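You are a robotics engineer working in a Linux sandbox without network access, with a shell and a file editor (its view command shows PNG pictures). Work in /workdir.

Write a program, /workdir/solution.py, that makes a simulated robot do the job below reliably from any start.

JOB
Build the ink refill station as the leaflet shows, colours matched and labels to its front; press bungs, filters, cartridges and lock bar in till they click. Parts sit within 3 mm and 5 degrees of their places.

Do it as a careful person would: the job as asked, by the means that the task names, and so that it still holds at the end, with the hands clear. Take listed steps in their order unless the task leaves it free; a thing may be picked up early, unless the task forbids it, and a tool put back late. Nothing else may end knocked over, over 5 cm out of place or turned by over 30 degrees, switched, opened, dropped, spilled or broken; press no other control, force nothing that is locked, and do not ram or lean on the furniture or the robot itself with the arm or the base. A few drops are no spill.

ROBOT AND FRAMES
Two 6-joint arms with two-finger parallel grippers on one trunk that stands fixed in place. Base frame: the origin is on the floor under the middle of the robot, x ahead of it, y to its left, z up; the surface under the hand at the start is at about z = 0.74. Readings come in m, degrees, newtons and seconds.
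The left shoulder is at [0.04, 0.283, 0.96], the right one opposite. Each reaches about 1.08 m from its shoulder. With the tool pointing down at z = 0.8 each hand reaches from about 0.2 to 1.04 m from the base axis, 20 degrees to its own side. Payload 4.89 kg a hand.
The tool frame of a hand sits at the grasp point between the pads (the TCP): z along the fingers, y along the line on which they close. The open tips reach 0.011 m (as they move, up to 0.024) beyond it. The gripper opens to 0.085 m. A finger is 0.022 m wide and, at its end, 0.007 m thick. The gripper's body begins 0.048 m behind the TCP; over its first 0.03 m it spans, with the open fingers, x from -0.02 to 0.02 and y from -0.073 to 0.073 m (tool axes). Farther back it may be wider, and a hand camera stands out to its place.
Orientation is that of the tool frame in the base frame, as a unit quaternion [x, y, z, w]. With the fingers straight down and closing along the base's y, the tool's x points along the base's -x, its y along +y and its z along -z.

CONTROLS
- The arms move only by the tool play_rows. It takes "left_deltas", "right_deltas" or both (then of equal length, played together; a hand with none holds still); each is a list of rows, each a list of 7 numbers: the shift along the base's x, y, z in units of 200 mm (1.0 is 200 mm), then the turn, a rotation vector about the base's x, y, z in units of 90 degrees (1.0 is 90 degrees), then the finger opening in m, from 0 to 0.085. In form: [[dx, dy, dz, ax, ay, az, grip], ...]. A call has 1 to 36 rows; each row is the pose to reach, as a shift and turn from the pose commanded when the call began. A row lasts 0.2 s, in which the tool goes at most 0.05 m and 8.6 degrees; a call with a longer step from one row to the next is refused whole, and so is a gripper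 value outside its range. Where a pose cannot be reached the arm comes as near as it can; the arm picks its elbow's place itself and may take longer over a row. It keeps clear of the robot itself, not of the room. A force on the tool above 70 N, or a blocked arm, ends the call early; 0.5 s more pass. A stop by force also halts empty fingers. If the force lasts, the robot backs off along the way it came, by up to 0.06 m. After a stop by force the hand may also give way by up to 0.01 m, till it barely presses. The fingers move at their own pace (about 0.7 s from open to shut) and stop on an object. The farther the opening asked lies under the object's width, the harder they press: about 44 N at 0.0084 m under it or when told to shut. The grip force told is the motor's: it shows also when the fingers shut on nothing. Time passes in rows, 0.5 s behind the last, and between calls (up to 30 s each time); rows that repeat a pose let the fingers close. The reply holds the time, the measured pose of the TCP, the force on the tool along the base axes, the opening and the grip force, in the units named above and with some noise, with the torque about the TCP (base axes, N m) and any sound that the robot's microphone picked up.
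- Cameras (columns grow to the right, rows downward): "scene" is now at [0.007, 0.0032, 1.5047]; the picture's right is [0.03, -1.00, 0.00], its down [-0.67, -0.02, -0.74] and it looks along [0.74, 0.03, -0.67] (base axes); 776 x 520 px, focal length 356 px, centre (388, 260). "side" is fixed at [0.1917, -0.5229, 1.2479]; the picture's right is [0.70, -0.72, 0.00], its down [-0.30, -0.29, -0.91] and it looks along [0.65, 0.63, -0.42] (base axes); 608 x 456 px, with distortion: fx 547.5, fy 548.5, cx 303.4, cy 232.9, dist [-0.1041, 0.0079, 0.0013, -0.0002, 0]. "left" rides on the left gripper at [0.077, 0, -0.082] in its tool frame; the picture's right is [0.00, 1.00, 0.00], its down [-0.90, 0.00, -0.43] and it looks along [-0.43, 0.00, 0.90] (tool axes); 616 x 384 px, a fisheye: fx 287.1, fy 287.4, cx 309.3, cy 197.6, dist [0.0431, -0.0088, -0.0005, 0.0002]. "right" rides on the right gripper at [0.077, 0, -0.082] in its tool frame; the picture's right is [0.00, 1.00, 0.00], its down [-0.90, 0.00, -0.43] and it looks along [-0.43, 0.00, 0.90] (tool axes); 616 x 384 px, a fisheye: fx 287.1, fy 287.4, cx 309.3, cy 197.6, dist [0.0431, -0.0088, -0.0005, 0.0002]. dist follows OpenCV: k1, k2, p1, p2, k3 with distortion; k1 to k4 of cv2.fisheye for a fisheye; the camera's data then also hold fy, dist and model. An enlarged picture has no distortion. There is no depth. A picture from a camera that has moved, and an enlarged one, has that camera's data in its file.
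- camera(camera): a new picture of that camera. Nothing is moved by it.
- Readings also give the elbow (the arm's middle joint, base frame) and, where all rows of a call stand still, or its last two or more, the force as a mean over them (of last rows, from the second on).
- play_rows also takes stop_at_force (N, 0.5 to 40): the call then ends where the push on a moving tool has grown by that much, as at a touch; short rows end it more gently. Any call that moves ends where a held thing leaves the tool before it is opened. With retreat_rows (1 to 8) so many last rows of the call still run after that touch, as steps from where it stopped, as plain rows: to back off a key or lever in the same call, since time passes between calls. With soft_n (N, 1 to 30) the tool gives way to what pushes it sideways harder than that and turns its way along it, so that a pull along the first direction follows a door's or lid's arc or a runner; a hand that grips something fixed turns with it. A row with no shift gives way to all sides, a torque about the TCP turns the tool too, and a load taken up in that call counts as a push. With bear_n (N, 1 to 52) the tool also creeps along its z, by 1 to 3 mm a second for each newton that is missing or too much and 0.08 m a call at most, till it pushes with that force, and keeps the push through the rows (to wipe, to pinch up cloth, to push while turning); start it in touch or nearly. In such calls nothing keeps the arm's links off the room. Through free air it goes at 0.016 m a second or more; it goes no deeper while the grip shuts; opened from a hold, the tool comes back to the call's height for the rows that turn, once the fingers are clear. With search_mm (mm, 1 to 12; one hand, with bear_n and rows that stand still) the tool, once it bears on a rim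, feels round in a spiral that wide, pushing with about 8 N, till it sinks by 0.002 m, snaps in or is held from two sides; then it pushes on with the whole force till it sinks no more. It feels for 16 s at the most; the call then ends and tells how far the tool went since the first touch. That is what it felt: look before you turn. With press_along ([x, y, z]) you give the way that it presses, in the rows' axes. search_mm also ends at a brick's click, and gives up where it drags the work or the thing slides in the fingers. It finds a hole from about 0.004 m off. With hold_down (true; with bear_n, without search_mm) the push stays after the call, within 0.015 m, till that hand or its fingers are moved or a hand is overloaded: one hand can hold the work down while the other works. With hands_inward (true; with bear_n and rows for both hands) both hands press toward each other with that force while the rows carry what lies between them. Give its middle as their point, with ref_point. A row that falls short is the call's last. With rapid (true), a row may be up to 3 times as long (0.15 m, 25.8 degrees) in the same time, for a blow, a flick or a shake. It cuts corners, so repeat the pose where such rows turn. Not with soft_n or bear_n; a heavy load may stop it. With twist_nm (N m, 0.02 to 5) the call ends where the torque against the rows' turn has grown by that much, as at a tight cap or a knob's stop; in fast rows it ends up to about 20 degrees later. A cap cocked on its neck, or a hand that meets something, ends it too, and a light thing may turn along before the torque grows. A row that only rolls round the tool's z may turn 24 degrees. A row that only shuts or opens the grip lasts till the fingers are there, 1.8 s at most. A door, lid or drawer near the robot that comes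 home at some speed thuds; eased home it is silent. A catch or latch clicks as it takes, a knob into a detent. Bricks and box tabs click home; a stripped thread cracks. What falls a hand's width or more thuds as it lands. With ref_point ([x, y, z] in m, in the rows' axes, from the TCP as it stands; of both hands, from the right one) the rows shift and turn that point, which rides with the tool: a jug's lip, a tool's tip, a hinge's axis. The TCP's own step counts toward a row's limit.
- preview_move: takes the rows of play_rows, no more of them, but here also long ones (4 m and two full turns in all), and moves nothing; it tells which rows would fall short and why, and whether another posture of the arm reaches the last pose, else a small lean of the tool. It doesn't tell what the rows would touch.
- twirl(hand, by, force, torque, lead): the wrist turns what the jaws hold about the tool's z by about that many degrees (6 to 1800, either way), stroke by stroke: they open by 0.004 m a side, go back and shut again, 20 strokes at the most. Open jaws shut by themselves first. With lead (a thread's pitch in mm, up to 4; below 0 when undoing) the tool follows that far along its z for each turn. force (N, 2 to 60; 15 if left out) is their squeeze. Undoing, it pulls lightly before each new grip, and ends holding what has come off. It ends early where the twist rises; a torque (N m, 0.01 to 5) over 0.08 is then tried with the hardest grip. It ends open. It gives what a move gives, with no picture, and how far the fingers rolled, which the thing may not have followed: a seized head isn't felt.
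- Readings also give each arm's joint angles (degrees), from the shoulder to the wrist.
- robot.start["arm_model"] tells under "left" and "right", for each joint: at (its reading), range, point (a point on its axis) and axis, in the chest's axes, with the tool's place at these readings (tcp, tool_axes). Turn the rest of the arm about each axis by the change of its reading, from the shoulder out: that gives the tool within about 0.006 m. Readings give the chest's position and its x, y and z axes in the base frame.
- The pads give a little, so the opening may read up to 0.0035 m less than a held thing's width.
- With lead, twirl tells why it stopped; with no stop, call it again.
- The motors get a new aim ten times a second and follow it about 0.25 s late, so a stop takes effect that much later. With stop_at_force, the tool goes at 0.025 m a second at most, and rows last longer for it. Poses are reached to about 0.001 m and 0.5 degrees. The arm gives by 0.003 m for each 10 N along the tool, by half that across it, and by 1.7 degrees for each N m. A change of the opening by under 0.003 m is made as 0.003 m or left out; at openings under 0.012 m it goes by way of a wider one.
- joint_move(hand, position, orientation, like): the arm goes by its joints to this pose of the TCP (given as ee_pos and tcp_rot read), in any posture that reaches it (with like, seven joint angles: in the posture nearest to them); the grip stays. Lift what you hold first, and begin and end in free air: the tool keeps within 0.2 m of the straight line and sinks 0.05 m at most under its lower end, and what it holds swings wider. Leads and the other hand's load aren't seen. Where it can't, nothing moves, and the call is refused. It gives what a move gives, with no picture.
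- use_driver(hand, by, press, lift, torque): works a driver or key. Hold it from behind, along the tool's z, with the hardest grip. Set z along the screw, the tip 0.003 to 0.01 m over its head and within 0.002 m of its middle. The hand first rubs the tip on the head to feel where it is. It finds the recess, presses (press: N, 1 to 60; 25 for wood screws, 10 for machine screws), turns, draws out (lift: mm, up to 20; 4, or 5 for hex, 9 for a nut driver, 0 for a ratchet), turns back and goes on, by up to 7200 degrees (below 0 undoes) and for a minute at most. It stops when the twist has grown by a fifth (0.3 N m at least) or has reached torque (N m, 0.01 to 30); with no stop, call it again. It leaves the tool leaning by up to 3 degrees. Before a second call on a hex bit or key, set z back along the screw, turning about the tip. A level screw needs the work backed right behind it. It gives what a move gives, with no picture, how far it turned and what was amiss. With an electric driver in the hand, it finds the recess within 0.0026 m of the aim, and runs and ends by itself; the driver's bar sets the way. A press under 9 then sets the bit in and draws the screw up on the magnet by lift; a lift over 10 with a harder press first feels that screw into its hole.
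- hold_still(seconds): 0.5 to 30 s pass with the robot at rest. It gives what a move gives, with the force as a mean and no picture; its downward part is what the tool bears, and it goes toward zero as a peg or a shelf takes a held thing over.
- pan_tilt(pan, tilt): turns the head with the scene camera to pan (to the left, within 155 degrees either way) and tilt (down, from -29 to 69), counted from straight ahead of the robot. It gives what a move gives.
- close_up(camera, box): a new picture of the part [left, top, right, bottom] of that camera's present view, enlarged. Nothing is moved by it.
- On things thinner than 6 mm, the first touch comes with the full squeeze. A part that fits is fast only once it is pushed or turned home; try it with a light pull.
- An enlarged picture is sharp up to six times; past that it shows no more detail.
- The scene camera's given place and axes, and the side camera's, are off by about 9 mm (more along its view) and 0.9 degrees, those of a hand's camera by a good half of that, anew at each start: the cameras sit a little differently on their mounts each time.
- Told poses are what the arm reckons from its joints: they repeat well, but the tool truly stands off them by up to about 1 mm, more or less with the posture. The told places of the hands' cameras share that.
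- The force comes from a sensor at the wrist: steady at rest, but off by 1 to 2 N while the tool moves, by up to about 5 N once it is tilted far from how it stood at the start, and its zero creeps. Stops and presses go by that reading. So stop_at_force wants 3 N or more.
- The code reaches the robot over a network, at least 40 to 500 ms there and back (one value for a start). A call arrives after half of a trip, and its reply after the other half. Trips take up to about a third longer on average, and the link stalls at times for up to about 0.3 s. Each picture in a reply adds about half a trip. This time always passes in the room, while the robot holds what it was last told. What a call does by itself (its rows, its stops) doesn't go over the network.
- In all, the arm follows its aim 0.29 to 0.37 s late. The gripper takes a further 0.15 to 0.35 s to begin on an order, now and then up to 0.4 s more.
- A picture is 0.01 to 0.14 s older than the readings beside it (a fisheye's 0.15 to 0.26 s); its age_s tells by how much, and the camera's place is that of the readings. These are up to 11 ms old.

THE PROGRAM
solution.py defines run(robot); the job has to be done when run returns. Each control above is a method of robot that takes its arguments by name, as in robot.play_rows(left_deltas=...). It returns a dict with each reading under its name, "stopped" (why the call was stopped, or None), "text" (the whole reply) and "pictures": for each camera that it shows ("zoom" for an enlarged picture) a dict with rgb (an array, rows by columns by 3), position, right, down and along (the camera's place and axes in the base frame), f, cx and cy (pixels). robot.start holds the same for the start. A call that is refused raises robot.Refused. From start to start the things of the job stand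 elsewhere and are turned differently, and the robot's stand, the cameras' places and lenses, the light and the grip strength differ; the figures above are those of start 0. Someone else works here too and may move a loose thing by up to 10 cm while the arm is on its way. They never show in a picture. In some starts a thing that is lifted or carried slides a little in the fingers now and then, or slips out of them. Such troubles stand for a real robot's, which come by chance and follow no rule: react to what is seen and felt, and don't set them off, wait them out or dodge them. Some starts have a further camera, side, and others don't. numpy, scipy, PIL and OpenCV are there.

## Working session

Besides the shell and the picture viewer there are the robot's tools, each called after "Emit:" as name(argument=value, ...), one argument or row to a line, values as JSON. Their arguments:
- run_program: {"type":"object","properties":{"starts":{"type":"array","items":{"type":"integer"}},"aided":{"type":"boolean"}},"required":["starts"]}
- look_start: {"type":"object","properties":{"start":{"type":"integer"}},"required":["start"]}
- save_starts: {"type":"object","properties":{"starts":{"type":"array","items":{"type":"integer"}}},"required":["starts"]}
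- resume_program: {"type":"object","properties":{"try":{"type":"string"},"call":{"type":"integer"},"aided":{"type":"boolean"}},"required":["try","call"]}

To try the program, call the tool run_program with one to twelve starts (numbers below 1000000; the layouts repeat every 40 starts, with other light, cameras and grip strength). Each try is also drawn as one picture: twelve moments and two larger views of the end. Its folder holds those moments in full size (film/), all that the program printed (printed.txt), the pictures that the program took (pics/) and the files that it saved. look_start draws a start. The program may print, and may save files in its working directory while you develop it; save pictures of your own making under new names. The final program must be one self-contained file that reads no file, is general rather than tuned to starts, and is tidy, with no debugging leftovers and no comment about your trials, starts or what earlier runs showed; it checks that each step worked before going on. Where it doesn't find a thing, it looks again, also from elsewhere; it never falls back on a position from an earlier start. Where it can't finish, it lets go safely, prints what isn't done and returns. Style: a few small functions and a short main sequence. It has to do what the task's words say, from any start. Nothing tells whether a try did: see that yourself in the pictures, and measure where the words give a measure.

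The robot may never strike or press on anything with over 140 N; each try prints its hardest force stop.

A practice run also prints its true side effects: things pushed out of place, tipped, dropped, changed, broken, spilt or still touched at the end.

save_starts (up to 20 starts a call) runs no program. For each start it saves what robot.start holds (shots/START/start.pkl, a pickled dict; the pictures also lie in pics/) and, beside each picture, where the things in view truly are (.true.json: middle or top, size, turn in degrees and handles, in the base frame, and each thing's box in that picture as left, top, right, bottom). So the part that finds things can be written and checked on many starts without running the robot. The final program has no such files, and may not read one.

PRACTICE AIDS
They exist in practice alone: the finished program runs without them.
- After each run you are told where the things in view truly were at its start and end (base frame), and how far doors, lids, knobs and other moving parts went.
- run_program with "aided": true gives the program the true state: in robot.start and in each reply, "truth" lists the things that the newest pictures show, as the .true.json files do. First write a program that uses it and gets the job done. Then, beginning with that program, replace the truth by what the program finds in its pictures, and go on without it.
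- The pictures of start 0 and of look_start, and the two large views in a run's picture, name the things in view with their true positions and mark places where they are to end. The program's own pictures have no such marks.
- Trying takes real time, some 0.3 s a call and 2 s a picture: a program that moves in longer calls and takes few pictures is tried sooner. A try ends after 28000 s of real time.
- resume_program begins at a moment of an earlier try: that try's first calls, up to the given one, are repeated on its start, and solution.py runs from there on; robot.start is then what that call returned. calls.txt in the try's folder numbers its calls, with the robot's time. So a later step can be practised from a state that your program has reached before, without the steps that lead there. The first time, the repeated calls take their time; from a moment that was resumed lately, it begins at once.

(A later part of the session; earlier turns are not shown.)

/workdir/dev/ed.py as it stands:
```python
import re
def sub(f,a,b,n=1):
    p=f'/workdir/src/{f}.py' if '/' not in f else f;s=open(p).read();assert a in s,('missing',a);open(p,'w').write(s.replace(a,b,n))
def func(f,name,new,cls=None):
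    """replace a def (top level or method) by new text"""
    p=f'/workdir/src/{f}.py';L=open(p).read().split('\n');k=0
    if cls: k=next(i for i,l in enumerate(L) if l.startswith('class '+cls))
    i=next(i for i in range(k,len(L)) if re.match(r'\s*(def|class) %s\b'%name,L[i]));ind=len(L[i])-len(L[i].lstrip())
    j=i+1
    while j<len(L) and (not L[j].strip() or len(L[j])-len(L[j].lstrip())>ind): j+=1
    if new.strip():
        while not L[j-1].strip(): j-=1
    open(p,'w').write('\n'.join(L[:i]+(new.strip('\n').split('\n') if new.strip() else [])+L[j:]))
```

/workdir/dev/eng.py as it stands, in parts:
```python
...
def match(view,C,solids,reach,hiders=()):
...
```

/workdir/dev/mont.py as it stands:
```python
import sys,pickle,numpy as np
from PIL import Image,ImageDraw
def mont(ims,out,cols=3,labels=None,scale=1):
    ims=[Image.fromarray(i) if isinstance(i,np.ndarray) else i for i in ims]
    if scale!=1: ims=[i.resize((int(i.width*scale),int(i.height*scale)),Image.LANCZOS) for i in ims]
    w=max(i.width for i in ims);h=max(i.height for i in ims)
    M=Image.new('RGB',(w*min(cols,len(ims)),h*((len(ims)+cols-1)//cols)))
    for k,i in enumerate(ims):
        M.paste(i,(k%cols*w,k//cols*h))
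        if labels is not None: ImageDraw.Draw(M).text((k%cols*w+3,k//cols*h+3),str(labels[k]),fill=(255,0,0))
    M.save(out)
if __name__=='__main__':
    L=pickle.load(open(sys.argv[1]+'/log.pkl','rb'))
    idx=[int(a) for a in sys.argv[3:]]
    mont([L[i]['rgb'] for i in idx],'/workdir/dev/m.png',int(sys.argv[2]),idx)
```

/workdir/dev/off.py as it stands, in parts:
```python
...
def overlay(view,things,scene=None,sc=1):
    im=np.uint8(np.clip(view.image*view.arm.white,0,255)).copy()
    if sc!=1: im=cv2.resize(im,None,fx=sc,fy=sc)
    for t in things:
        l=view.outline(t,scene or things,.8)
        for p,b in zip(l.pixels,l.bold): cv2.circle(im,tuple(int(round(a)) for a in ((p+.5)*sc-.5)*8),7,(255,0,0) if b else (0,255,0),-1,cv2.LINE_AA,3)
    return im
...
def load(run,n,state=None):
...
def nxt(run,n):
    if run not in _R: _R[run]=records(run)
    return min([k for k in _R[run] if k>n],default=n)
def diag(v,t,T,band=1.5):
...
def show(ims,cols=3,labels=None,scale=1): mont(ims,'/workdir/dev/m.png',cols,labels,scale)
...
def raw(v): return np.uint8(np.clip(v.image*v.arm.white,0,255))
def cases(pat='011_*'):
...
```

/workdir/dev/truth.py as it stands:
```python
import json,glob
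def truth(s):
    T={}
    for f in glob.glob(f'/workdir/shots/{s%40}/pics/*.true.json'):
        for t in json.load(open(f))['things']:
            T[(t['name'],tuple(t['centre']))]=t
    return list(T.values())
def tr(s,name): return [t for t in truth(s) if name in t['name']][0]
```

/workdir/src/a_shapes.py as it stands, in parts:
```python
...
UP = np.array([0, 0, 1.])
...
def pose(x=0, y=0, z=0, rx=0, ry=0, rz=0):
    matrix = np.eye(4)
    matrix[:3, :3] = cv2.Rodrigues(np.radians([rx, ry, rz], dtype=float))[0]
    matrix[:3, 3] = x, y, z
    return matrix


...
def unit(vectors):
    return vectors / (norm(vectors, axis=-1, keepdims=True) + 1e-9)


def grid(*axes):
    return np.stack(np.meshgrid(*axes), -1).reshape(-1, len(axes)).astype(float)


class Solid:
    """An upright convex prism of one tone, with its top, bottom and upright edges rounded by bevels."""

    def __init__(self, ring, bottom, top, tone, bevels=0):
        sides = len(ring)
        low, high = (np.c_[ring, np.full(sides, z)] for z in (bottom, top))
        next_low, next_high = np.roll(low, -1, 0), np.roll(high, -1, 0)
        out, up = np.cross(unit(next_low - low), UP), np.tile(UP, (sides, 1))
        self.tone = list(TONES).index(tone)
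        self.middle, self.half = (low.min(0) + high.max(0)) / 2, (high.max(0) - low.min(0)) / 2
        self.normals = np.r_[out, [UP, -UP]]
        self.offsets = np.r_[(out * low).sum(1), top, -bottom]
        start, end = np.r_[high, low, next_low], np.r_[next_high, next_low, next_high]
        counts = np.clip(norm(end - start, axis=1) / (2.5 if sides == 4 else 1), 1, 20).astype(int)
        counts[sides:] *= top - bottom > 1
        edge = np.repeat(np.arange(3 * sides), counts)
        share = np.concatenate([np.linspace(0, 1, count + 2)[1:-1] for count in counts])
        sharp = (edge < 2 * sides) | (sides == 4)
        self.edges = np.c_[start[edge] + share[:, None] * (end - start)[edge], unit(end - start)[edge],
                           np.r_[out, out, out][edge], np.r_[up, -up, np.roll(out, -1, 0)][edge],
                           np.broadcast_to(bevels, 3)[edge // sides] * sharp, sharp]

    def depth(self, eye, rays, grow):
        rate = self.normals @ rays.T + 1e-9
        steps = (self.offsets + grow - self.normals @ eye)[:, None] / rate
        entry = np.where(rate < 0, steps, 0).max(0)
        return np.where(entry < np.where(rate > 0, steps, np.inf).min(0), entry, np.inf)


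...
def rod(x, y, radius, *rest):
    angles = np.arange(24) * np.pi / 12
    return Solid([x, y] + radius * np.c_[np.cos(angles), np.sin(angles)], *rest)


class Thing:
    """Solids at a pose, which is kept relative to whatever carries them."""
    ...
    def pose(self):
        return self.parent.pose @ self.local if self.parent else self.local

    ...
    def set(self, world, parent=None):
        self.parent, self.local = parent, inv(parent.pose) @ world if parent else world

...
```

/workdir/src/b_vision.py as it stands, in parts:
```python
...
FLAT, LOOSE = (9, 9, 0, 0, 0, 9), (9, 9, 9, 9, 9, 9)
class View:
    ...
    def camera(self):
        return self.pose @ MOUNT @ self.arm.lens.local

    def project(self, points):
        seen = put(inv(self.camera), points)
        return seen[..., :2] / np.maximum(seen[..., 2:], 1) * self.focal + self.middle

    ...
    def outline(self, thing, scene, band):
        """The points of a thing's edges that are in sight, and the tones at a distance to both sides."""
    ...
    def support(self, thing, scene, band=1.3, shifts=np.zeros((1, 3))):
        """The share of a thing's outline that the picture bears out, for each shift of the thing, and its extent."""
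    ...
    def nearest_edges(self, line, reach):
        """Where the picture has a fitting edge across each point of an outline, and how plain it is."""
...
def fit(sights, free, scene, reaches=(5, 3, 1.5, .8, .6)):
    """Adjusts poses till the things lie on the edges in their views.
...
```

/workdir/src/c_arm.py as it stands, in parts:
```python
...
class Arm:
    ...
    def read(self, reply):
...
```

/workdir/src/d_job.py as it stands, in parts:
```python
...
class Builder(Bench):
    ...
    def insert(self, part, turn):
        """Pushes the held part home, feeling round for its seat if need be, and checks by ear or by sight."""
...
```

```bash
cd /workdir/runs && sed -n '256,330p' 012_start104/log.txt | cut -c1-220 | grep -v "n16\|n1[0-9] " | head -70
```

```text
  search #213 filter for black (621 -281 749 tilt 83 head -124) (620 -283 749 tilt 90 head 59)
  found filter for black (621 -281 749 tilt 83 head -124) [0.67 0.73 0.67]
  plan filter for black ('right', 18.0, '[613.3 -288.8 767.4 43.5 14.5 -115.7]', '[735.1 105.5 849.1 0.1 -45.0 0.3]', '(752 106 836 tilt 0 head 0)')
  refit #220 filter for black True 0.81/128 d [-0.1 -0.6 0.2 -0.5 0.1 0.1] now [626.7 -271.7 747.8 87.2 40.1 -93.0]
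   #222 t680 r n2 [ 612.2 -288.9  768.8] F [-2.1, -0.1, -1.6] w18.0  
   #223 t682 r n4 [ 612.2 -288.9  788.5] F [-2.1, -0.2, -1.6] w18.0  
  refit #226 base True 0.66/500 d [-0.4 -0.4 0.0 0.0 0.0 0.1] now [697.7 53.5 740.0 0.0 0.0 0.5]
   #227 t693 r n9 [732.8 105.7 865.3] F [-1.0, 1.1, -2.8] w18.0 {'stop_at_force': 6} 
  refit #228 black tank True 0.62/68 d [1.0 0.1 0.0 0.0 0.0 -0.9] now [41.2 51.5 14.0 0.0 0.0 -0.9]
   #230 t699 r n2 [733.3 105.1 852.1] F [-0.8, 2.2, 3.8] w18.0  
  push filter for black 29 off [-0.83 -0.19] short 2.4 False
   #231 t717 r n2 [737.9 108.8 853.2] F [-5.5, -2.3, 4.2] w18.0 {'bear_n': 10, 'search_mm': 5} {'the right tool went since the first touch': '[0.0049, 0.0035, 0.0013]'}
   #233 t721 r n2 [738.4 108.4 850.1] F [-4.5, 0.1, 8.8] w17.7  
  push filter for black 29 off [ 0.5 -0.4] short 0.4 False
   #234 t724 r n2 [738.8 108.7 850.2] F [-1.1, 0.6, -2.5] w23.2  
   #235 t726 r n5 [739.8 108.9 884. ] F [-0.8, 1.3, -3.3] w23.2  
PRESS ['filter for black'] real 1512 cpu 202
   #236 t728 r n2 [739.8 108.9 884. ] F [-1.0, 1.5, -3.4] w0.0  
   #239 t736 r n2 [752.3 105.3 874.5] F [-1.8, -0.5, 8.1] w0.0  
  push None 34 off [0.73 0.15] short 4.2 False
   #240 t738 r n4 [751.1 105.  905.8] F [0.0, -0.1, -0.2] w0.0  
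SEEK ['filter for black'] real 1536 cpu 202
  search #244 filter for black (695 100 765 tilt 112 head 49) (694 114 763 tilt 68 head -39)
  search #246 filter for black
  search #253 filter for black (697 113 748 tilt 47 head -120)
  search #260 filter for black (624 124 752 tilt 23 head -169) (628 129 765 tilt 112 head 164)
   #261 t878 l n8 [623.6 165.6 889.1] F [1.3, 0.9, 0.6] w85.3  
  search #262 filter for black
  search #269 filter for black
   #274 t955 l n9 [ 744.1    0.1 1000.2] F [-0.9, -0.4, -0.3] w85.3  
  search #275 filter for black (759 178 750 tilt 135 head -176)
  search #278 filter for black
  search #284 filter for black
  search #286 filter for black (1104 218 749 tilt 68 head -69) (1092 217 751 tilt 112 head 133)
  search #288 filter for black
```

```bash
cd /workdir/runs && grep -n -B12 -A12 "SETBACK the fingers" 012_start107/log.txt | cut -c1-200; python3 - <<'EOF'
import glob,re,collections
D=collections.defaultdict(list)
for f in sorted(glob.glob('012_*/log.txt')):
    prev=''
    for l in open(f):
        m=re.match(r'  refit #(\d+) (.*) (True|False) ([\d.]+)/(\d+)',l)
        if m:
            kind=re.sub(r'black |cyan |magenta |yellow | for.*','',m[2])
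            ctx='spot' if 'search' in prev or 'False' in prev else 'other'
            D[kind,ctx].append(float(m[4]))
        if not l.startswith('   #'): prev=l
for k,v in sorted(D.items()): v.sort();print(k,len(v),v[:12],v[len(v)//2])
EOF
```

```text
169-  push magenta tank 5 off [ 0.36 -0.32] short 0.1 False
170-   #144 t350 l n2 [739.3  38.8 825. ] F [0.0, 0.8, 0.7] w58.5  
171-   #145 t351 l n5 [739.2  38.9 865. ] F [-0.3, -0.3, -0.2] w58.5  
172-  refit #146 magenta tank True 0.80/182 d [-0.0 0.0 0.0 0.0 0.0 -0.2] now [40.2 -17.0 14.0 0.0 0.0 -0.2]
173-INSTALL ['yellow tank'] real 700 cpu 120
174-  plan yellow tank ('left', 52.0, '[781.8 256.2 808.7 -0.0 -0.0 -78.3]', '[738.1 4.9 822.7 0.0 -0.0 89.6]', '(738 5 794 tilt 0 head -0)')
175-   #147 t355 l n14 [762.2 152.6 878.3] F [-0.6, -0.1, -0.3] w58.5  
176-   #148 t359 l n14 [782.1 255.9 857. ] F [-0.3, 0.2, -0.4] w58.5  
177-  refit #149 yellow tank True 0.50/210 d [-0.8 -1.3 0.0 0.0 0.0 -5.7] now [782.3 257.6 740.0 -0.0 -0.0 -173.9]
178-   #150 t361 l n13 [783.9 257.3 838.2] F [0.1, 0.1, 2.8] w58.5 {'stop_at_force': 10} {'stopped': 'stopped in row 9 (left hand): the force on the tool changed by as much as was asked; the comman'}
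179-   #151 t362 l n2 [783.5 257.2 838.3] F [1.2, 0.3, 3.1] w58.8  
180-   #152 t364 l n5 [783.  257.  877.5] F [-0.3, 0.1, 0.2] w58.5  
181:SETBACK the fingers did not get hold of it
182-SEEK ['yellow tank'] real 714 cpu 120
183-   #153 t368 l n15 [ 737.7  257.8 1000.2] F [0.1, -0.5, -0.2] w85.2  
184-  search #154 yellow tank (805 260 780 tilt 0 head 6) (817 261 787 tilt 23 head -175)
185-   #155 t388 l n16 [806.3 313.4 890.3] F [0.7, 0.1, -1.9] w85.2  
186-   #157 t392 l n16 [752.3 260.5 890.9] F [-0.1, 1.0, 1.8] w85.2  
187-   #159 t396 l n16 [804.4 206.1 889.6] F [-1.6, 2.3, 2.2] w85.2  
188-  search #156 yellow tank (805 260 779 tilt 0 head 6) (806 260 780 tilt 0 head -174)
189-  found yellow tank (805 260 779 tilt 0 head 6) [0.92 0.87 0.97]
190-  plan yellow tank ('left', 52.0, '[805.4 259.8 808.4 -0.0 -0.0 -84.0]', '[738.1 4.9 822.7 -0.0 -0.0 -90.4]', '(738 5 794 tilt 0 head -0)')
191-   #161 t430 l n15 [806.  235.6 884.6] F [-0.4, 0.5, 1.4] w59.2  
192-   #162 t434 l n14 [806.2 259.4 857.4] F [-0.6, 0.3, 0.2] w59.2  
193-  refit #163 yellow tank True 0.86/211 d [-0.2 -0.2 0.0 0.0 0.0 -0.1] now [805.3 259.7 739.7 0.0 0.0 5.9]
('base', 'other') 338 [0.49, 0.5, 0.52, 0.52, 0.52, 0.53, 0.54, 0.54, 0.55, 0.55, 0.55, 0.55] 0.74
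('base', 'spot') 21 [0.56, 0.57, 0.63, 0.63, 0.64, 0.64, 0.65, 0.69, 0.7, 0.7, 0.71, 0.72] 0.71
('bung', 'other') 49 [0.97, 0.97, 0.97, 0.97, 0.97, 0.97, 0.97, 0.97, 0.98, 0.98, 0.99, 0.99] 1.0
('cartridge', 'other') 60 [0.5, 0.75, 0.76, 0.8, 0.81, 0.83, 0.83, 0.84, 0.84, 0.84, 0.85, 0.85] 0.92
('cartridge', 'spot') 53 [0.02, 0.03, 0.03, 0.05, 0.43, 0.58, 0.59, 0.61, 0.66, 0.66, 0.68, 0.69] 0.85
('filter', 'other') 51 [0.72, 0.76, 0.81, 0.86, 0.93, 0.93, 0.93, 0.94, 0.94, 0.94, 0.94, 0.94] 0.97
('hood', 'other') 14 [0.86, 0.87, 0.88, 0.89, 0.91, 0.92, 0.93, 0.94, 0.94, 0.95, 0.95, 0.96] 0.94
('hood', 'spot') 23 [0.81, 0.85, 0.87, 0.88, 0.88, 0.92, 0.92, 0.92, 0.93, 0.93, 0.93, 0.94] 0.94
('lock bar', 'other') 11 [0.72, 0.97, 0.98, 0.98, 0.98, 0.99, 0.99, 0.99, 0.99, 1.0, 1.0] 0.99
('lock bar', 'spot') 12 [0.94, 0.94, 0.99, 0.99, 0.99, 0.99, 0.99, 0.99, 1.0, 1.0, 1.0, 1.0] 0.99
('tank', 'other') 154 [0.16, 0.34, 0.44, 0.5, 0.56, 0.62, 0.65, 0.66, 0.68, 0.69, 0.7, 0.73] 0.86
('tank', 'spot') 105 [0.08, 0.2, 0.4, 0.43, 0.44, 0.44, 0.45, 0.47, 0.48, 0.49, 0.51, 0.52] 0.87
('tray', 'other') 12 [0.85, 0.89, 0.89, 0.9, 0.91, 0.92, 0.92, 0.92, 0.94, 0.95, 0.96, 0.98] 0.92
('tray', 'spot') 12 [0.88, 0.89, 0.89, 0.9, 0.9, 0.91, 0.91, 0.92, 0.92, 0.92, 0.92, 0.94] 0.91
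```

```bash
cd /workdir && cat > /tmp/v.py <<'EOF'
exec(open('/workdir/dev/off.py').read())
r='012_start104';ims=[]
def big(v,im,p,h):
    c=v.project(p);r=h*v.focal/norm(v.camera[:3,3]-p)
    return cv2.resize(cv2.getRectSubPix(im,(int(2*r),int(2*r)),tuple(c)),(300,300),interpolation=cv2.INTER_CUBIC)
for n,p in [(195,(756,-318,749)),(197,(756,-318,749)),(199,(756,-318,749)),(201,(756,-318,749)),(213,(620,-282,749)),(215,(620,-282,749)),(217,(620,-282,749)),(220,(620,-282,749))]:
    v,T=load(r,n);ims.append(big(v,raw(v),np.array(p,float),22));print(v.size,v.focal/norm(v.camera[:3,3]-p))
show(ims,4)
EOF
python3 /tmp/v.py
```

```text
[616 616] 6.592225820368047
[616 616] 6.7150810503864315
[616 616] 6.6630943958052065
[616 616] 7.141720339849837
[616 616] 6.81656592846041
[616 616] 6.660600166227696
[616 616] 6.785177666599414
[616 616] 7.135189578586986
```

View /workdir/dev/m.png

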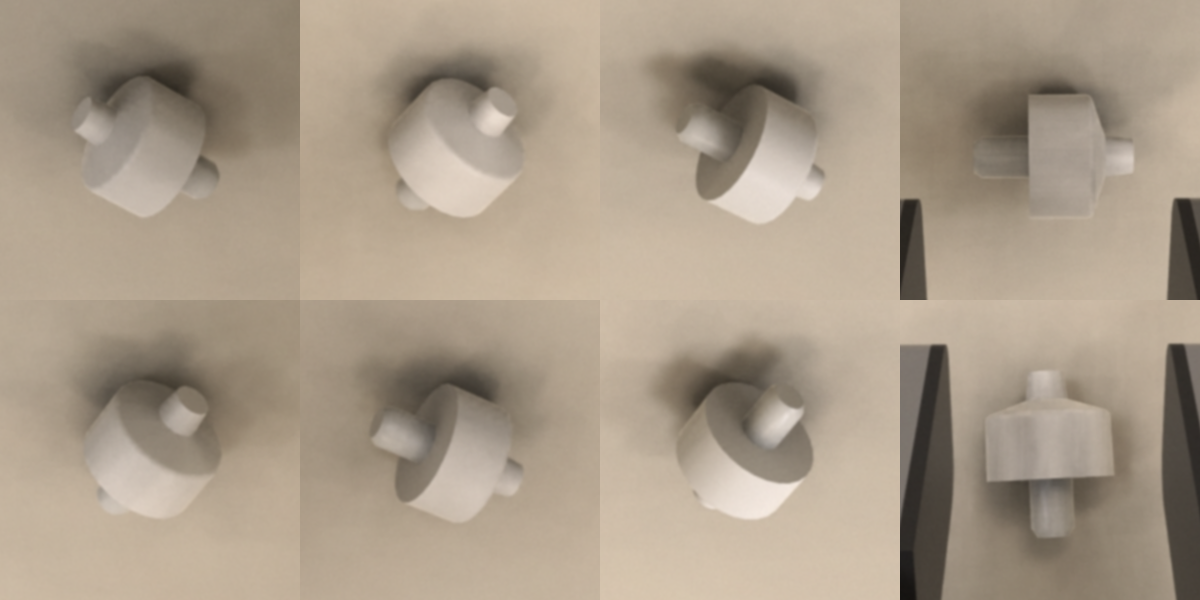

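```bash
cd /workdir && cat > /tmp/v.py <<'EOF'
exec(open('/workdir/dev/off.py').read())
r='012_start104';ims=[];ims2=[]
def big(v,im,p,h,s=200):
    c=v.project(p);r=h*v.focal/norm(v.camera[:3,3]-p)
    return cv2.resize(cv2.getRectSubPix(im,(int(2*r),int(2*r)),tuple(c)),(s,s),interpolation=cv2.INTER_CUBIC)
L=[(r,n,(620,-282,749)) for n in (213,215,217)]
C=cases()
for c in [c for c in C if 'filter' in c.name and c.p[2]>700][::2][:7]: L+=[(c.run,n,c.p) for n in c.close]
for r,n,p in L:
    v,T=load(r,n);p=np.array(p,float)
    im=cv2.GaussianBlur(v.image,(0,0),1)
    ch=(im[...,2]-im[...,0])/(im[...,2]+im[...,0]+1e-3)
    ims+=[big(v,raw(v),p,22,160),big(v,np.uint8(np.clip(128+ch*1500,0,255))[...,None].repeat(3,2),p,22,160)]
show(ims,12)
EOF
python3 /tmp/v.py
```

```text
(no output)
```

View /workdir/dev/m.png

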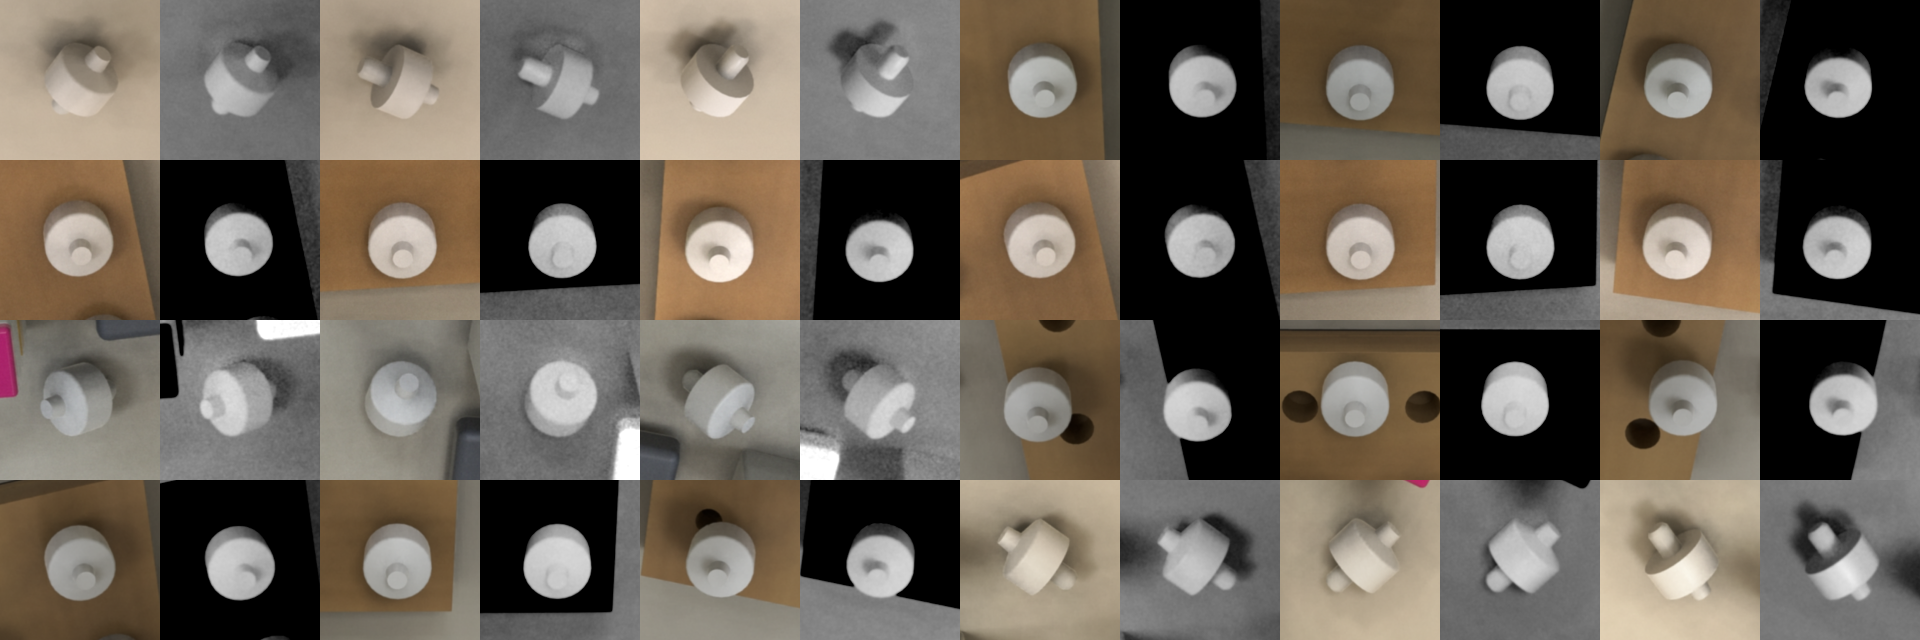

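```bash
cd /workdir && cat > /tmp/e.py <<'EOF'
import sys;sys.path.insert(0,'dev')
from ed import *
sub('a_shapes','''    """An upright convex prism of one tone, with its top, bottom and upright edges rounded by bevels."""

    def __init__(self, ring, bottom, top, tone, bevels=0):
        sides = len(ring)
        low, high = (np.c_[ring, np.full(sides, z)] for z in (bottom, top))
        next_low, next_high = np.roll(low, -1, 0), np.roll(high, -1, 0)
        out, up = np.cross(unit(next_low - low), UP), np.tile(UP, (sides, 1))
''','''    """An upright convex body of one tone, with its top, bottom and upright edges rounded by bevels."""

    def __init__(self, ring, bottom, top, tone, bevels=0, taper=0):
        sides = len(ring)
        low, high = np.c_[ring, [bottom] * sides], np.c_[ring + taper * (ring.mean(0) - ring), [top] * sides]
        next_low, next_high = np.roll(low, -1, 0), np.roll(high, -1, 0)
        out, up = unit(np.cross(next_low - low, high - low)), np.tile(UP, (sides, 1))
''')
EOF
python3 /tmp/e.py; cat > /tmp/v.py <<'EOF'
exec(open('/workdir/dev/off.py').read())
r='012_start104'
def big(v,im,p,h,sc,s=600):
    c=(v.project(p)+.5)*sc-.5;r=h*v.focal/norm(v.camera[:3,3]-p)*sc
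    return cv2.resize(cv2.getRectSubPix(im,(int(2*r),int(2*r)),tuple(c)),(s,s),interpolation=cv2.INTER_CUBIC)
shape=[rod(0, 0, 9, 8.3, 17.3, 'pale'), rod(0,0,9,17.3,19.2,'pale',0,.68), rod(0, 0, 2.75, 19.2, 23.2, 'pale',0,.12),
            rod(0, 0, 3, 0, 8.3, 'pale', (0, 1.5, 0))]
ims=[]
for n,flip in (201,0),(220,180),(199,0):
    v,T=load(r,n,201 if n==199 else None);t=Thing(shape);t.set(T['filter for black'].pose@pose(z=12)@pose(rx=flip)@pose(z=-12))
    fit([(v,t)],[(t,(9,9,.1,9,9,9))],[],(3,2,1.5,1,.8,.5,.5))
    print(t.centre,np.degrees(np.arccos(t.pose[2,2])),[v.support(t,[],b)[0] for b in (1.3,.8,.5,.35)])
    ims.append(big(v,overlay(v,[t],sc=3),t.centre,16,3))
show(ims,3)
EOF
python3 /tmp/v.py
```

```text
[ 756.19 -316.95  749.46] 89.08571118311909 [array([0.87]), array([0.8]), array([0.77]), array([0.72])]
[ 619.54 -282.52  749.35] 90.50901349818851 [array([0.98]), array([0.96]), array([0.94]), array([0.91])]
[ 756.01 -318.02  749.47] 90.02295810052698 [array([0.59]), array([0.56]), array([0.58]), array([0.57])]
```

View /workdir/dev/m.png

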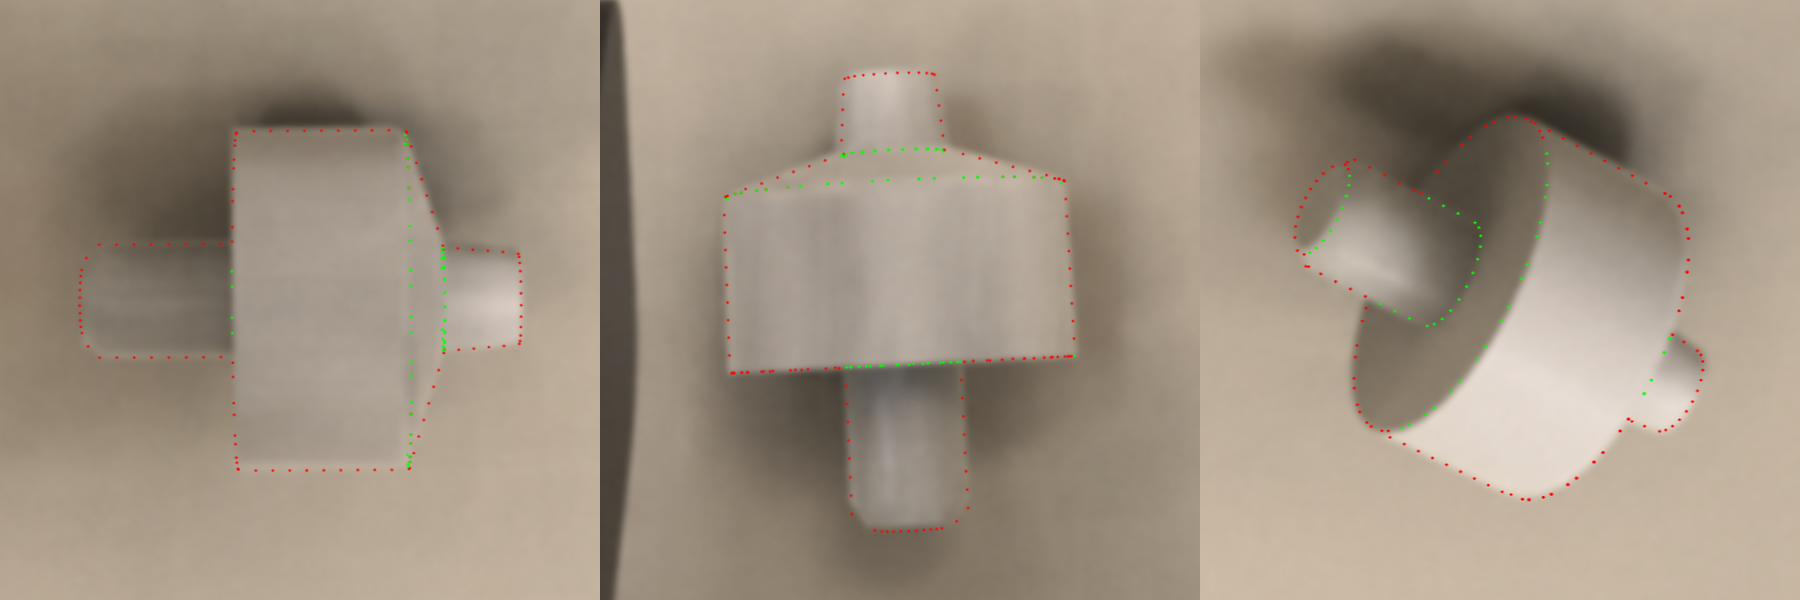

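```bash
cd /workdir && cat > /tmp/e.py <<'EOF'
import sys;sys.path.insert(0,'dev')
from ed import *
func('a_shapes','filter_shape','''
def filter_shape():
    return [rod(0, 0, 9, 8.3, 17.3, 'pale'), rod(0, 0, 9, 17.3, 19.2, 'pale', 0, .68),
            rod(0, 0, 2.75, 19.2, 23.2, 'pale', 0, .12), rod(0, 0, 3.05, 0, 8.3, 'pale', (0, 1.5, 0))]
''')
EOF
python3 /tmp/e.py; cat > /tmp/v.py <<'EOF'
exec(open('/workdir/dev/off.py').read())
from multiprocessing import Pool
cv2.setNumThreads(1)
L=[('012_start104',(213,215,217),(620,-282.5,749),90,60),('012_start104',(195,197,199),(756,-318,749),90,144)]
for c in cases():
    if 'filter' in c.name and c.p[2]>700: L.append((c.run,c.close,c.p,c.tilt,None))
def one(a):
    r,ns,p,tilt,head=a;p=np.array(p,float)
    vs=[load(r,n) for n in ns];T=vs[0][1];vs=[v for v,_ in vs]
    sc=[t for t in T.values() if t.known and (norm(t.centre-p)>12 or 'filter' not in t.name)]
    t=Thing(filter_shape());best=[]
    for h in [head] if head is not None else range(0,360,30) if tilt>5 else [0]:
        t.set(pose(*p,rz=h)@pose(ry=tilt)@pose(z=-11.6))
        fit([(v,t) for v in vs],[(t,LOOSE)],sc,(3,1.5,1,.6))
        best.append((sum(v.support(t,sc,.6)[0][0] for v in vs),t.local))
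    P=max(best,key=lambda b:b[0])[1];out=[]
    for flip in 0,180:
        t.set(P@pose(z=12.8)@pose(rx=flip)@pose(z=-12.8))
        fit([(v,t) for v in vs],[(t,LOOSE)],sc,(3,1.5,.7,1,1))
        e=[]
        for b in 1,.7,.5,.35:
            s=np.array([(lambda x:(x[0][0],x[1]))(v.support(t,sc,b)) for v in vs])
            e+=[((s[:,0]-.4)*s[:,1]).sum(),s[:,0].mean()]
        out.append(e)
    o=np.array(out)
    return f'{r} {tilt} ev {np.round(o[0,::2])} d {np.round((o[0]-o[1])[::2])} share {o[0,1::2]} d {(o[0]-o[1])[1::2]}'
for s in Pool(2).imap(one,L): print(s)
EOF
python3 /tmp/v.py
```

```text
012_start104 90 ev [100.  94.  92.  83.] d [ 3. 12. 19. 23.] share [0.64 0.63 0.64 0.62] d [0.01 0.03 0.05 0.06]
012_start104 90 ev [140. 126. 112.  99.] d [47. 53. 38. 35.] share [0.73 0.7  0.68 0.65] d [0.1  0.12 0.09 0.08]
011_start121 0 ev [187. 187. 183. 166.] d [55. 57. 60. 55.] share [0.97 0.98 0.97 0.92] d [0.02 0.03 0.05 0.05]
011_start121 135 ev [199. 192. 180. 165.] d [-22. -11. -14. -11.] share [0.97 0.95 0.94 0.91] d [0.01 0.03 0.03 0.04]
011_start122 0 ev [210. 203. 184. 130.] d [39. 36. 47. 35.] share [0.95 0.94 0.89 0.75] d [0.05 0.05 0.09 0.07]
011_start122 116 ev [232. 217. 188. 147.] d [63. 66. 53. 66.] share [0.95 0.93 0.88 0.78] d [0.16 0.18 0.14 0.17]
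011_start122 0 ev [181. 164. 144. 101.] d [42. 39. 41. 23.] share [0.97 0.93 0.87 0.73] d [0.03 0.04 0.06 0.01]
011_start123 0 ev [195. 187. 144. 100.] d [66. 68. 56. 42.] share [0.95 0.94 0.82 0.7 ] d [0.04 0.06 0.06 0.05]
011_start123 50 ev [217. 208. 194. 168.] d [48. 57. 57. 56.] share [0.92 0.91 0.89 0.83] d [0.07 0.1  0.11 0.11]
011_start123 0 ev [182. 168. 142. 108.] d [67. 68. 60. 55.] share [0.97 0.94 0.86 0.75] d [0.   0.04 0.05 0.08]
011_start125 0 ev [208. 202. 202. 179.] d [25. 22. 29. 38.] share [0.94 0.93 0.93 0.88] d [0.   0.   0.02 0.06]
011_start125 0 ev [217. 216. 213. 191.] d [65. 67. 69. 61.] share [0.96 0.97 0.97 0.91] d [0.03 0.04 0.05 0.05]
011_start125 0 ev [216. 212. 207. 156.] d [30. 30. 30. 24.] share [0.96 0.96 0.95 0.82] d [0.01 0.02 0.02 0.02]
011_start126 91 ev [190. 173. 150. 125.] d [26. 29. 21. 19.] share [0.83 0.8  0.75 0.7 ] d [0.08 0.09 0.07 0.06]
011_start126 91 ev [225. 203. 183. 162.] d [71. 65. 56. 54.] share [0.89 0.85 0.82 0.78] d [0.15 0.14 0.13 0.13]
011_start126 135 ev [186. 184. 177. 154.] d [11. 15. 16. 17.] share [0.89 0.89 0.89 0.84] d [0.07 0.07 0.08 0.08]
011_start4 0 ev [202. 178. 165. 131.] d [37. 39. 40. 36.] share [0.93 0.87 0.84 0.75] d [0.05 0.06 0.07 0.07]
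011_start4 135 ev [119. 114. 103.  90.] d [-33. -33. -37. -33.] share [0.94 0.91 0.88 0.83] d [0.02 0.02 0.01 0.02]
011_start4 136 ev [-41. -43. -41. -48.] d [-0. -1.  4.  8.] share [0.28 0.28 0.28 0.25] d [-0.02 -0.02 -0.01  0.  ]
```

```bash
cd /workdir && python3 - <<'EOF'
s=open('/tmp/v.py').read()
a=s.index("        e=[]");b=s.index("for s in Pool")
s=s[:a]+'''        e=[];sh=grid(*[np.arange(-3,4)/5]*2,[0])
        for b in .5,.3: e.append(np.mean([v.support(t,sc,b,sh)[0].max() for v in vs]))
        Q=t.local;x=[]
        for v in vs:
            t.local=Q;fit([(v,t)],[(t,(.5,.5,.5,0,0,0))],sc,(.6,.4))
            line=v.outline(t,sc,.4);f,pl=v.nearest_edges(line,.6);res=norm(f-line.pixels,axis=1)/line.scale;u=line.weight>.1
            x.append([np.mean((np.exp(-(res/k)**2)*(pl>1e-3))[u]) for k in(.15,.25)]+[np.average(np.exp(-(res/.2)**2)*(pl>1e-3),weights=line.weight)])
        out.append(e+list(np.mean(x,0)))
    o=np.array(out)
    return f'{r} {tilt} {o[0]} d {o[0]-o[1]}'
'''+s[b:]
open('/tmp/v2.py','w').write(s)
EOF
python3 /tmp/v2.py
```

```text
012_start104 90 [0.67 0.62 0.45 0.62 0.57] d [0.05 0.07 0.09 0.1  0.1 ]
012_start104 90 [0.73 0.67 0.45 0.62 0.59] d [0.09 0.1  0.01 0.04 0.05]
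011_start121 0 [0.99 0.92 0.74 0.84 0.87] d [0.05 0.07 0.18 0.17 0.09]
011_start121 135 [0.95 0.91 0.63 0.77 0.79] d [0.03 0.05 0.1  0.09 0.08]
011_start122 0 [0.94 0.9  0.76 0.86 0.89] d [0.05 0.07 0.11 0.12 0.06]
011_start122 116 [0.91 0.84 0.56 0.72 0.73] d [0.17 0.17 0.1  0.12 0.13]
011_start122 0 [0.99 0.94 0.76 0.86 0.88] d [0.06 0.09 0.22 0.19 0.12]
011_start123 0 [0.94 0.87 0.75 0.86 0.88] d [0.06 0.1  0.16 0.16 0.08]
011_start123 50 [0.91 0.88 0.6  0.75 0.72] d [0.1  0.11 0.05 0.07 0.02]
011_start123 0 [0.98 0.88 0.75 0.86 0.86] d [0.04 0.11 0.19 0.19 0.09]
011_start125 0 [0.94 0.9  0.72 0.84 0.86] d [0.01 0.01 0.12 0.13 0.06]
011_start125 0 [0.97 0.92 0.76 0.86 0.87] d [0.05 0.07 0.15 0.15 0.07]
011_start125 0 [0.96 0.87 0.73 0.84 0.87] d [0.02 0.05 0.11 0.12 0.04]
011_start126 91 [0.81 0.73 0.53 0.69 0.6 ] d [0.09 0.06 0.06 0.08 0.08]
011_start126 91 [0.87 0.79 0.53 0.7  0.67] d [0.14 0.12 0.05 0.1  0.11]
011_start126 135 [0.91 0.85 0.6  0.75 0.77] d [0.07 0.1  0.05 0.08 0.08]
011_start4 0 [0.94 0.9  0.72 0.84 0.86] d [0.06 0.06 0.09 0.1  0.04]
011_start4 135 [0.91 0.88 0.51 0.67 0.65] d [0.   0.01 0.05 0.03 0.03]
011_start4 136 [0.29 0.25 0.29 0.43 0.36] d [-0.02 -0.    0.    0.01  0.03]
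```

```bash
cd /workdir/runs && for r in 012_*; do awk '/INSTALL|SET_ASIDE/{exit} /search|refit/{print}' $r/log.txt | grep -B1 -E "refit.*(tank|cartridge) (True|False) 0\.[0-6]" | grep -v "^--" | sed "s/^/${r#012_start}/; s/tilt 0 //g; s/0.0 -*0.0 -*0.0//; s/now.*//" | cut -c1-120; done; ls 012_start107 | head -20
```

```text
100  search #40 yellow tank (754 282 780 head -98) (767 290 780 head -20)
100  refit #42 yellow tank False 0.44/186 d [- 0.0 0.0 0.0] 
103  search #15 magenta cartridge (809 -75 761 head -152)
103  refit #23 magenta cartridge True 0.59/80 d [0.3 -0.4  0.1] 
104  search #15 cyan cartridge (833 -141 761 head -175) (832 -142 761 head 5)
104  refit #25 cyan cartridge True 0.69/80 d [1.1 -0.5  0.4] 
105  search #15 yellow cartridge (787 -118 761 head -21) (863 204 761 head -159)
105  refit #21 yellow cartridge False 0.43/106 d [ 0.0 0.0 -0.0] 
105  refit #23 yellow cartridge False 0.03/110 d [ 0.0 0.0 -0.0] 
107  search #40 yellow tank (783 257 780 head -170) (807 260 780 head 6)
107  refit #42 yellow tank True 0.51/185 d [1.5 0.2  1.5] 
108  search #15 magenta cartridge (731 9 761 head -156) (731 9 761 head 25)
108  refit #23 magenta cartridge True 0.66/80 d [-0.3 0.4  0.2] 
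108  search #40 black tank (821 334 780 head 36) (818 317 780 head -57)
108  refit #48 black tank False 0.43/211 d [ 0.0 0.0 0.0] 
108  refit #50 black tank False 0.40/202 d [- 0.0 0.0 -0.0] 
109  search #15 magenta cartridge (738 -5 761 head -156) (738 -5 761 head 24)
109  refit #23 magenta cartridge True 0.66/80 d [-0.1 1.3  -0.1] 
109  search #40 magenta tank (729 276 780 head 39) (727 278 780 head 53)
109  refit #44 magenta tank False 0.20/196 d [ 0.0 0.0 -0.0] 
109  refit #46 magenta tank False 0.08/196 d [ 0.0 0.0 0.0] 
109  search #40 cyan tank (742 205 780 head 98) (740 204 780 head 108)
109  refit #48 cyan tank False 0.44/185 d [ 0.0 0.0 -0.0] 
109  refit #50 cyan tank False 0.47/184 d [ 0.0 0.0 -0.0] 
109  search #40 black tank (746 320 780 head -111) (762 332 780 head 7)
109  refit #52 black tank True 0.53/186 d [0.5  0.0 -2.2] 
112  search #15 black cartridge (1059 -106 761 head -177) (811 -285 761 head 20)
112  refit #27 black cartridge True 0.61/76 d [3.5 2.1  -4.9] 
113  search #15 cyan cartridge (777 185 761 head -126) (758 182 761 head -37)
113  refit #23 cyan cartridge False 0.05/63 d [ 0.0 0.0 0.0] 
113  refit #25 cyan cartridge False 0.02/162 d [ 0.0 0.0 0.0] 
113  search #29 cyan cartridge (750 -105 761 head 179) (750 -105 761 head -1)
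113  refit #33 cyan cartridge True 0.69/80 d [0.1 -1.1  -0.2] 
114  search #15 yellow cartridge (853 177 761 head -164) (797 -122 761 head -169)
114  refit #21 yellow cartridge False 0.03/80 d [ 0.0 0.0 0.0] 
114  refit #23 yellow cartridge True 0.69/80 d [0.5 -3.4  -1.6] 
114  search #15 magenta cartridge (838 -83 761 head -176) (838 -83 761 head 4)
114  refit #25 magenta cartridge True 0.58/80 d [0.5 0.5  -1.3] 
114  search #42 magenta tank (756 288 780 head -105) (770 296 780 head -20)
114  refit #46 magenta tank False 0.45/184 d [ 0.0 0.0 -0.0] 
22  search #40 black tank (763 283 780 head 19) (763 276 780 head -13)
22  refit #48 black tank False 0.48/196 d [ 0.0 0.0 -0.0] 
4  search #15 cyan cartridge (705 -32 761 head -163) (705 -32 761 head 17)
4  refit #25 cyan cartridge True 0.68/63 d [-1.3 0.2  0.1] 
calls.txt
film
film.png
log.txt
pics
printed.txt
solution.py
views.pkl
```

```bash
cd /workdir && cat > /tmp/v.py <<'EOF'
exec(open('/workdir/dev/off.py').read())
ims=[]
for r,n,name in [('103',23,'magenta cartridge'),('114',25,'magenta cartridge'),('112',27,'black cartridge'),('107',42,'yellow tank'),('109',52,'black tank')]:
    r='012_start'+r;v,T=load(r,n,nxt(r,n));ims.append(cv2.resize(diag(v,T[name],T,1.3),(500,500)))
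v,T=load('012_start109',40);ims.append(cv2.resize(raw(v),(500,375)))
show(ims,3)
EOF
python3 /tmp/v.py; diff <(sed -n '/^def blobs/,/^def find_pads/p' src_v1/b_vision.py) /dev/null | cut -c3- | head -70
```

```text
40d0
def blobs(view, thing, scene):
    """Places where the picture has a patch of the thing's main tone that no known thing explains."""
    main, eye = thing.solids[0], view.camera[:3, 3]
    mask = view.passes[::3, ::3, main.tone].copy()
    mask[mask] = np.isinf(cast([view.pads, view.links, *scene], eye, view.rays(np.argwhere(mask)[:, ::-1] * 3), 2)[0])
    unlike = norm(view.image[::3, ::3] - COLOURS[main.tone], axis=2)
    patches = [cv2.connectedComponentsWithStats(np.uint8(mask & (unlike < limit))) for limit in (.15, .25, .4, 9)]
    rays = view.rays(3 * np.concatenate([middles[1:] for *_, middles in patches]))
    areas = np.concatenate([stats[1:, cv2.CC_STAT_AREA] for *_, stats, _ in patches])
    depths = (TABLE + main.middle[2] - eye[2]) / rays[:, 2]
    sizes = 3 * np.sqrt(areas) * depths / view.focal / norm(main.half)
    places = []
    for index in np.argsort(abs(sizes - 1)):
        place = eye + depths[index] * rays[index]
        if .2 < sizes[index] < 5 and place[0] < 1090 and all(norm(place - x) > thing.radius / 2 for x in places):
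            places.append(place)
    return places[:6]


def search(view, thing, scene, rests):
    """The poses, in any of the ways a thing can rest, in which it fits the picture best."""
    band = thing.radius / 12
    shifts = grid(np.arange(-8, 9), np.arange(-8, 9), [0]) * band
    model, guesses, results, best = Thing(thing.solids), [], [], []
    for (x, y, _), rest, yaw in itertools.product(blobs(view, thing, scene), rests, range(0, 360, 10)):
        model.set(pose(x, y, TABLE, rz=yaw) @ rest)
        shares, extent = view.support(model, [], band, shifts)
        guesses.append(((shares.max() - .2) * extent, pose(*shifts[shares.argmax()]) @ model.pose))
    for _, guess in sorted(guesses, key=lambda entry: -entry[0])[:10]:
        model.set(guess)
        fit([(view, model)], [(model, FLAT)], scene, (2 * band, band, band / 2, 1, 1))
        (share,), extent = view.support(model, scene)
        results.append(((share - .4) * extent, model.pose))
    for evidence, guess in sorted(results, key=lambda entry: -entry[0]):
        if evidence > 0 and all(norm(coordinates(inv(guess) @ other)) > 10 for other in best):
            best.append(guess)
    return best[:2]


def find_pads(view):
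```

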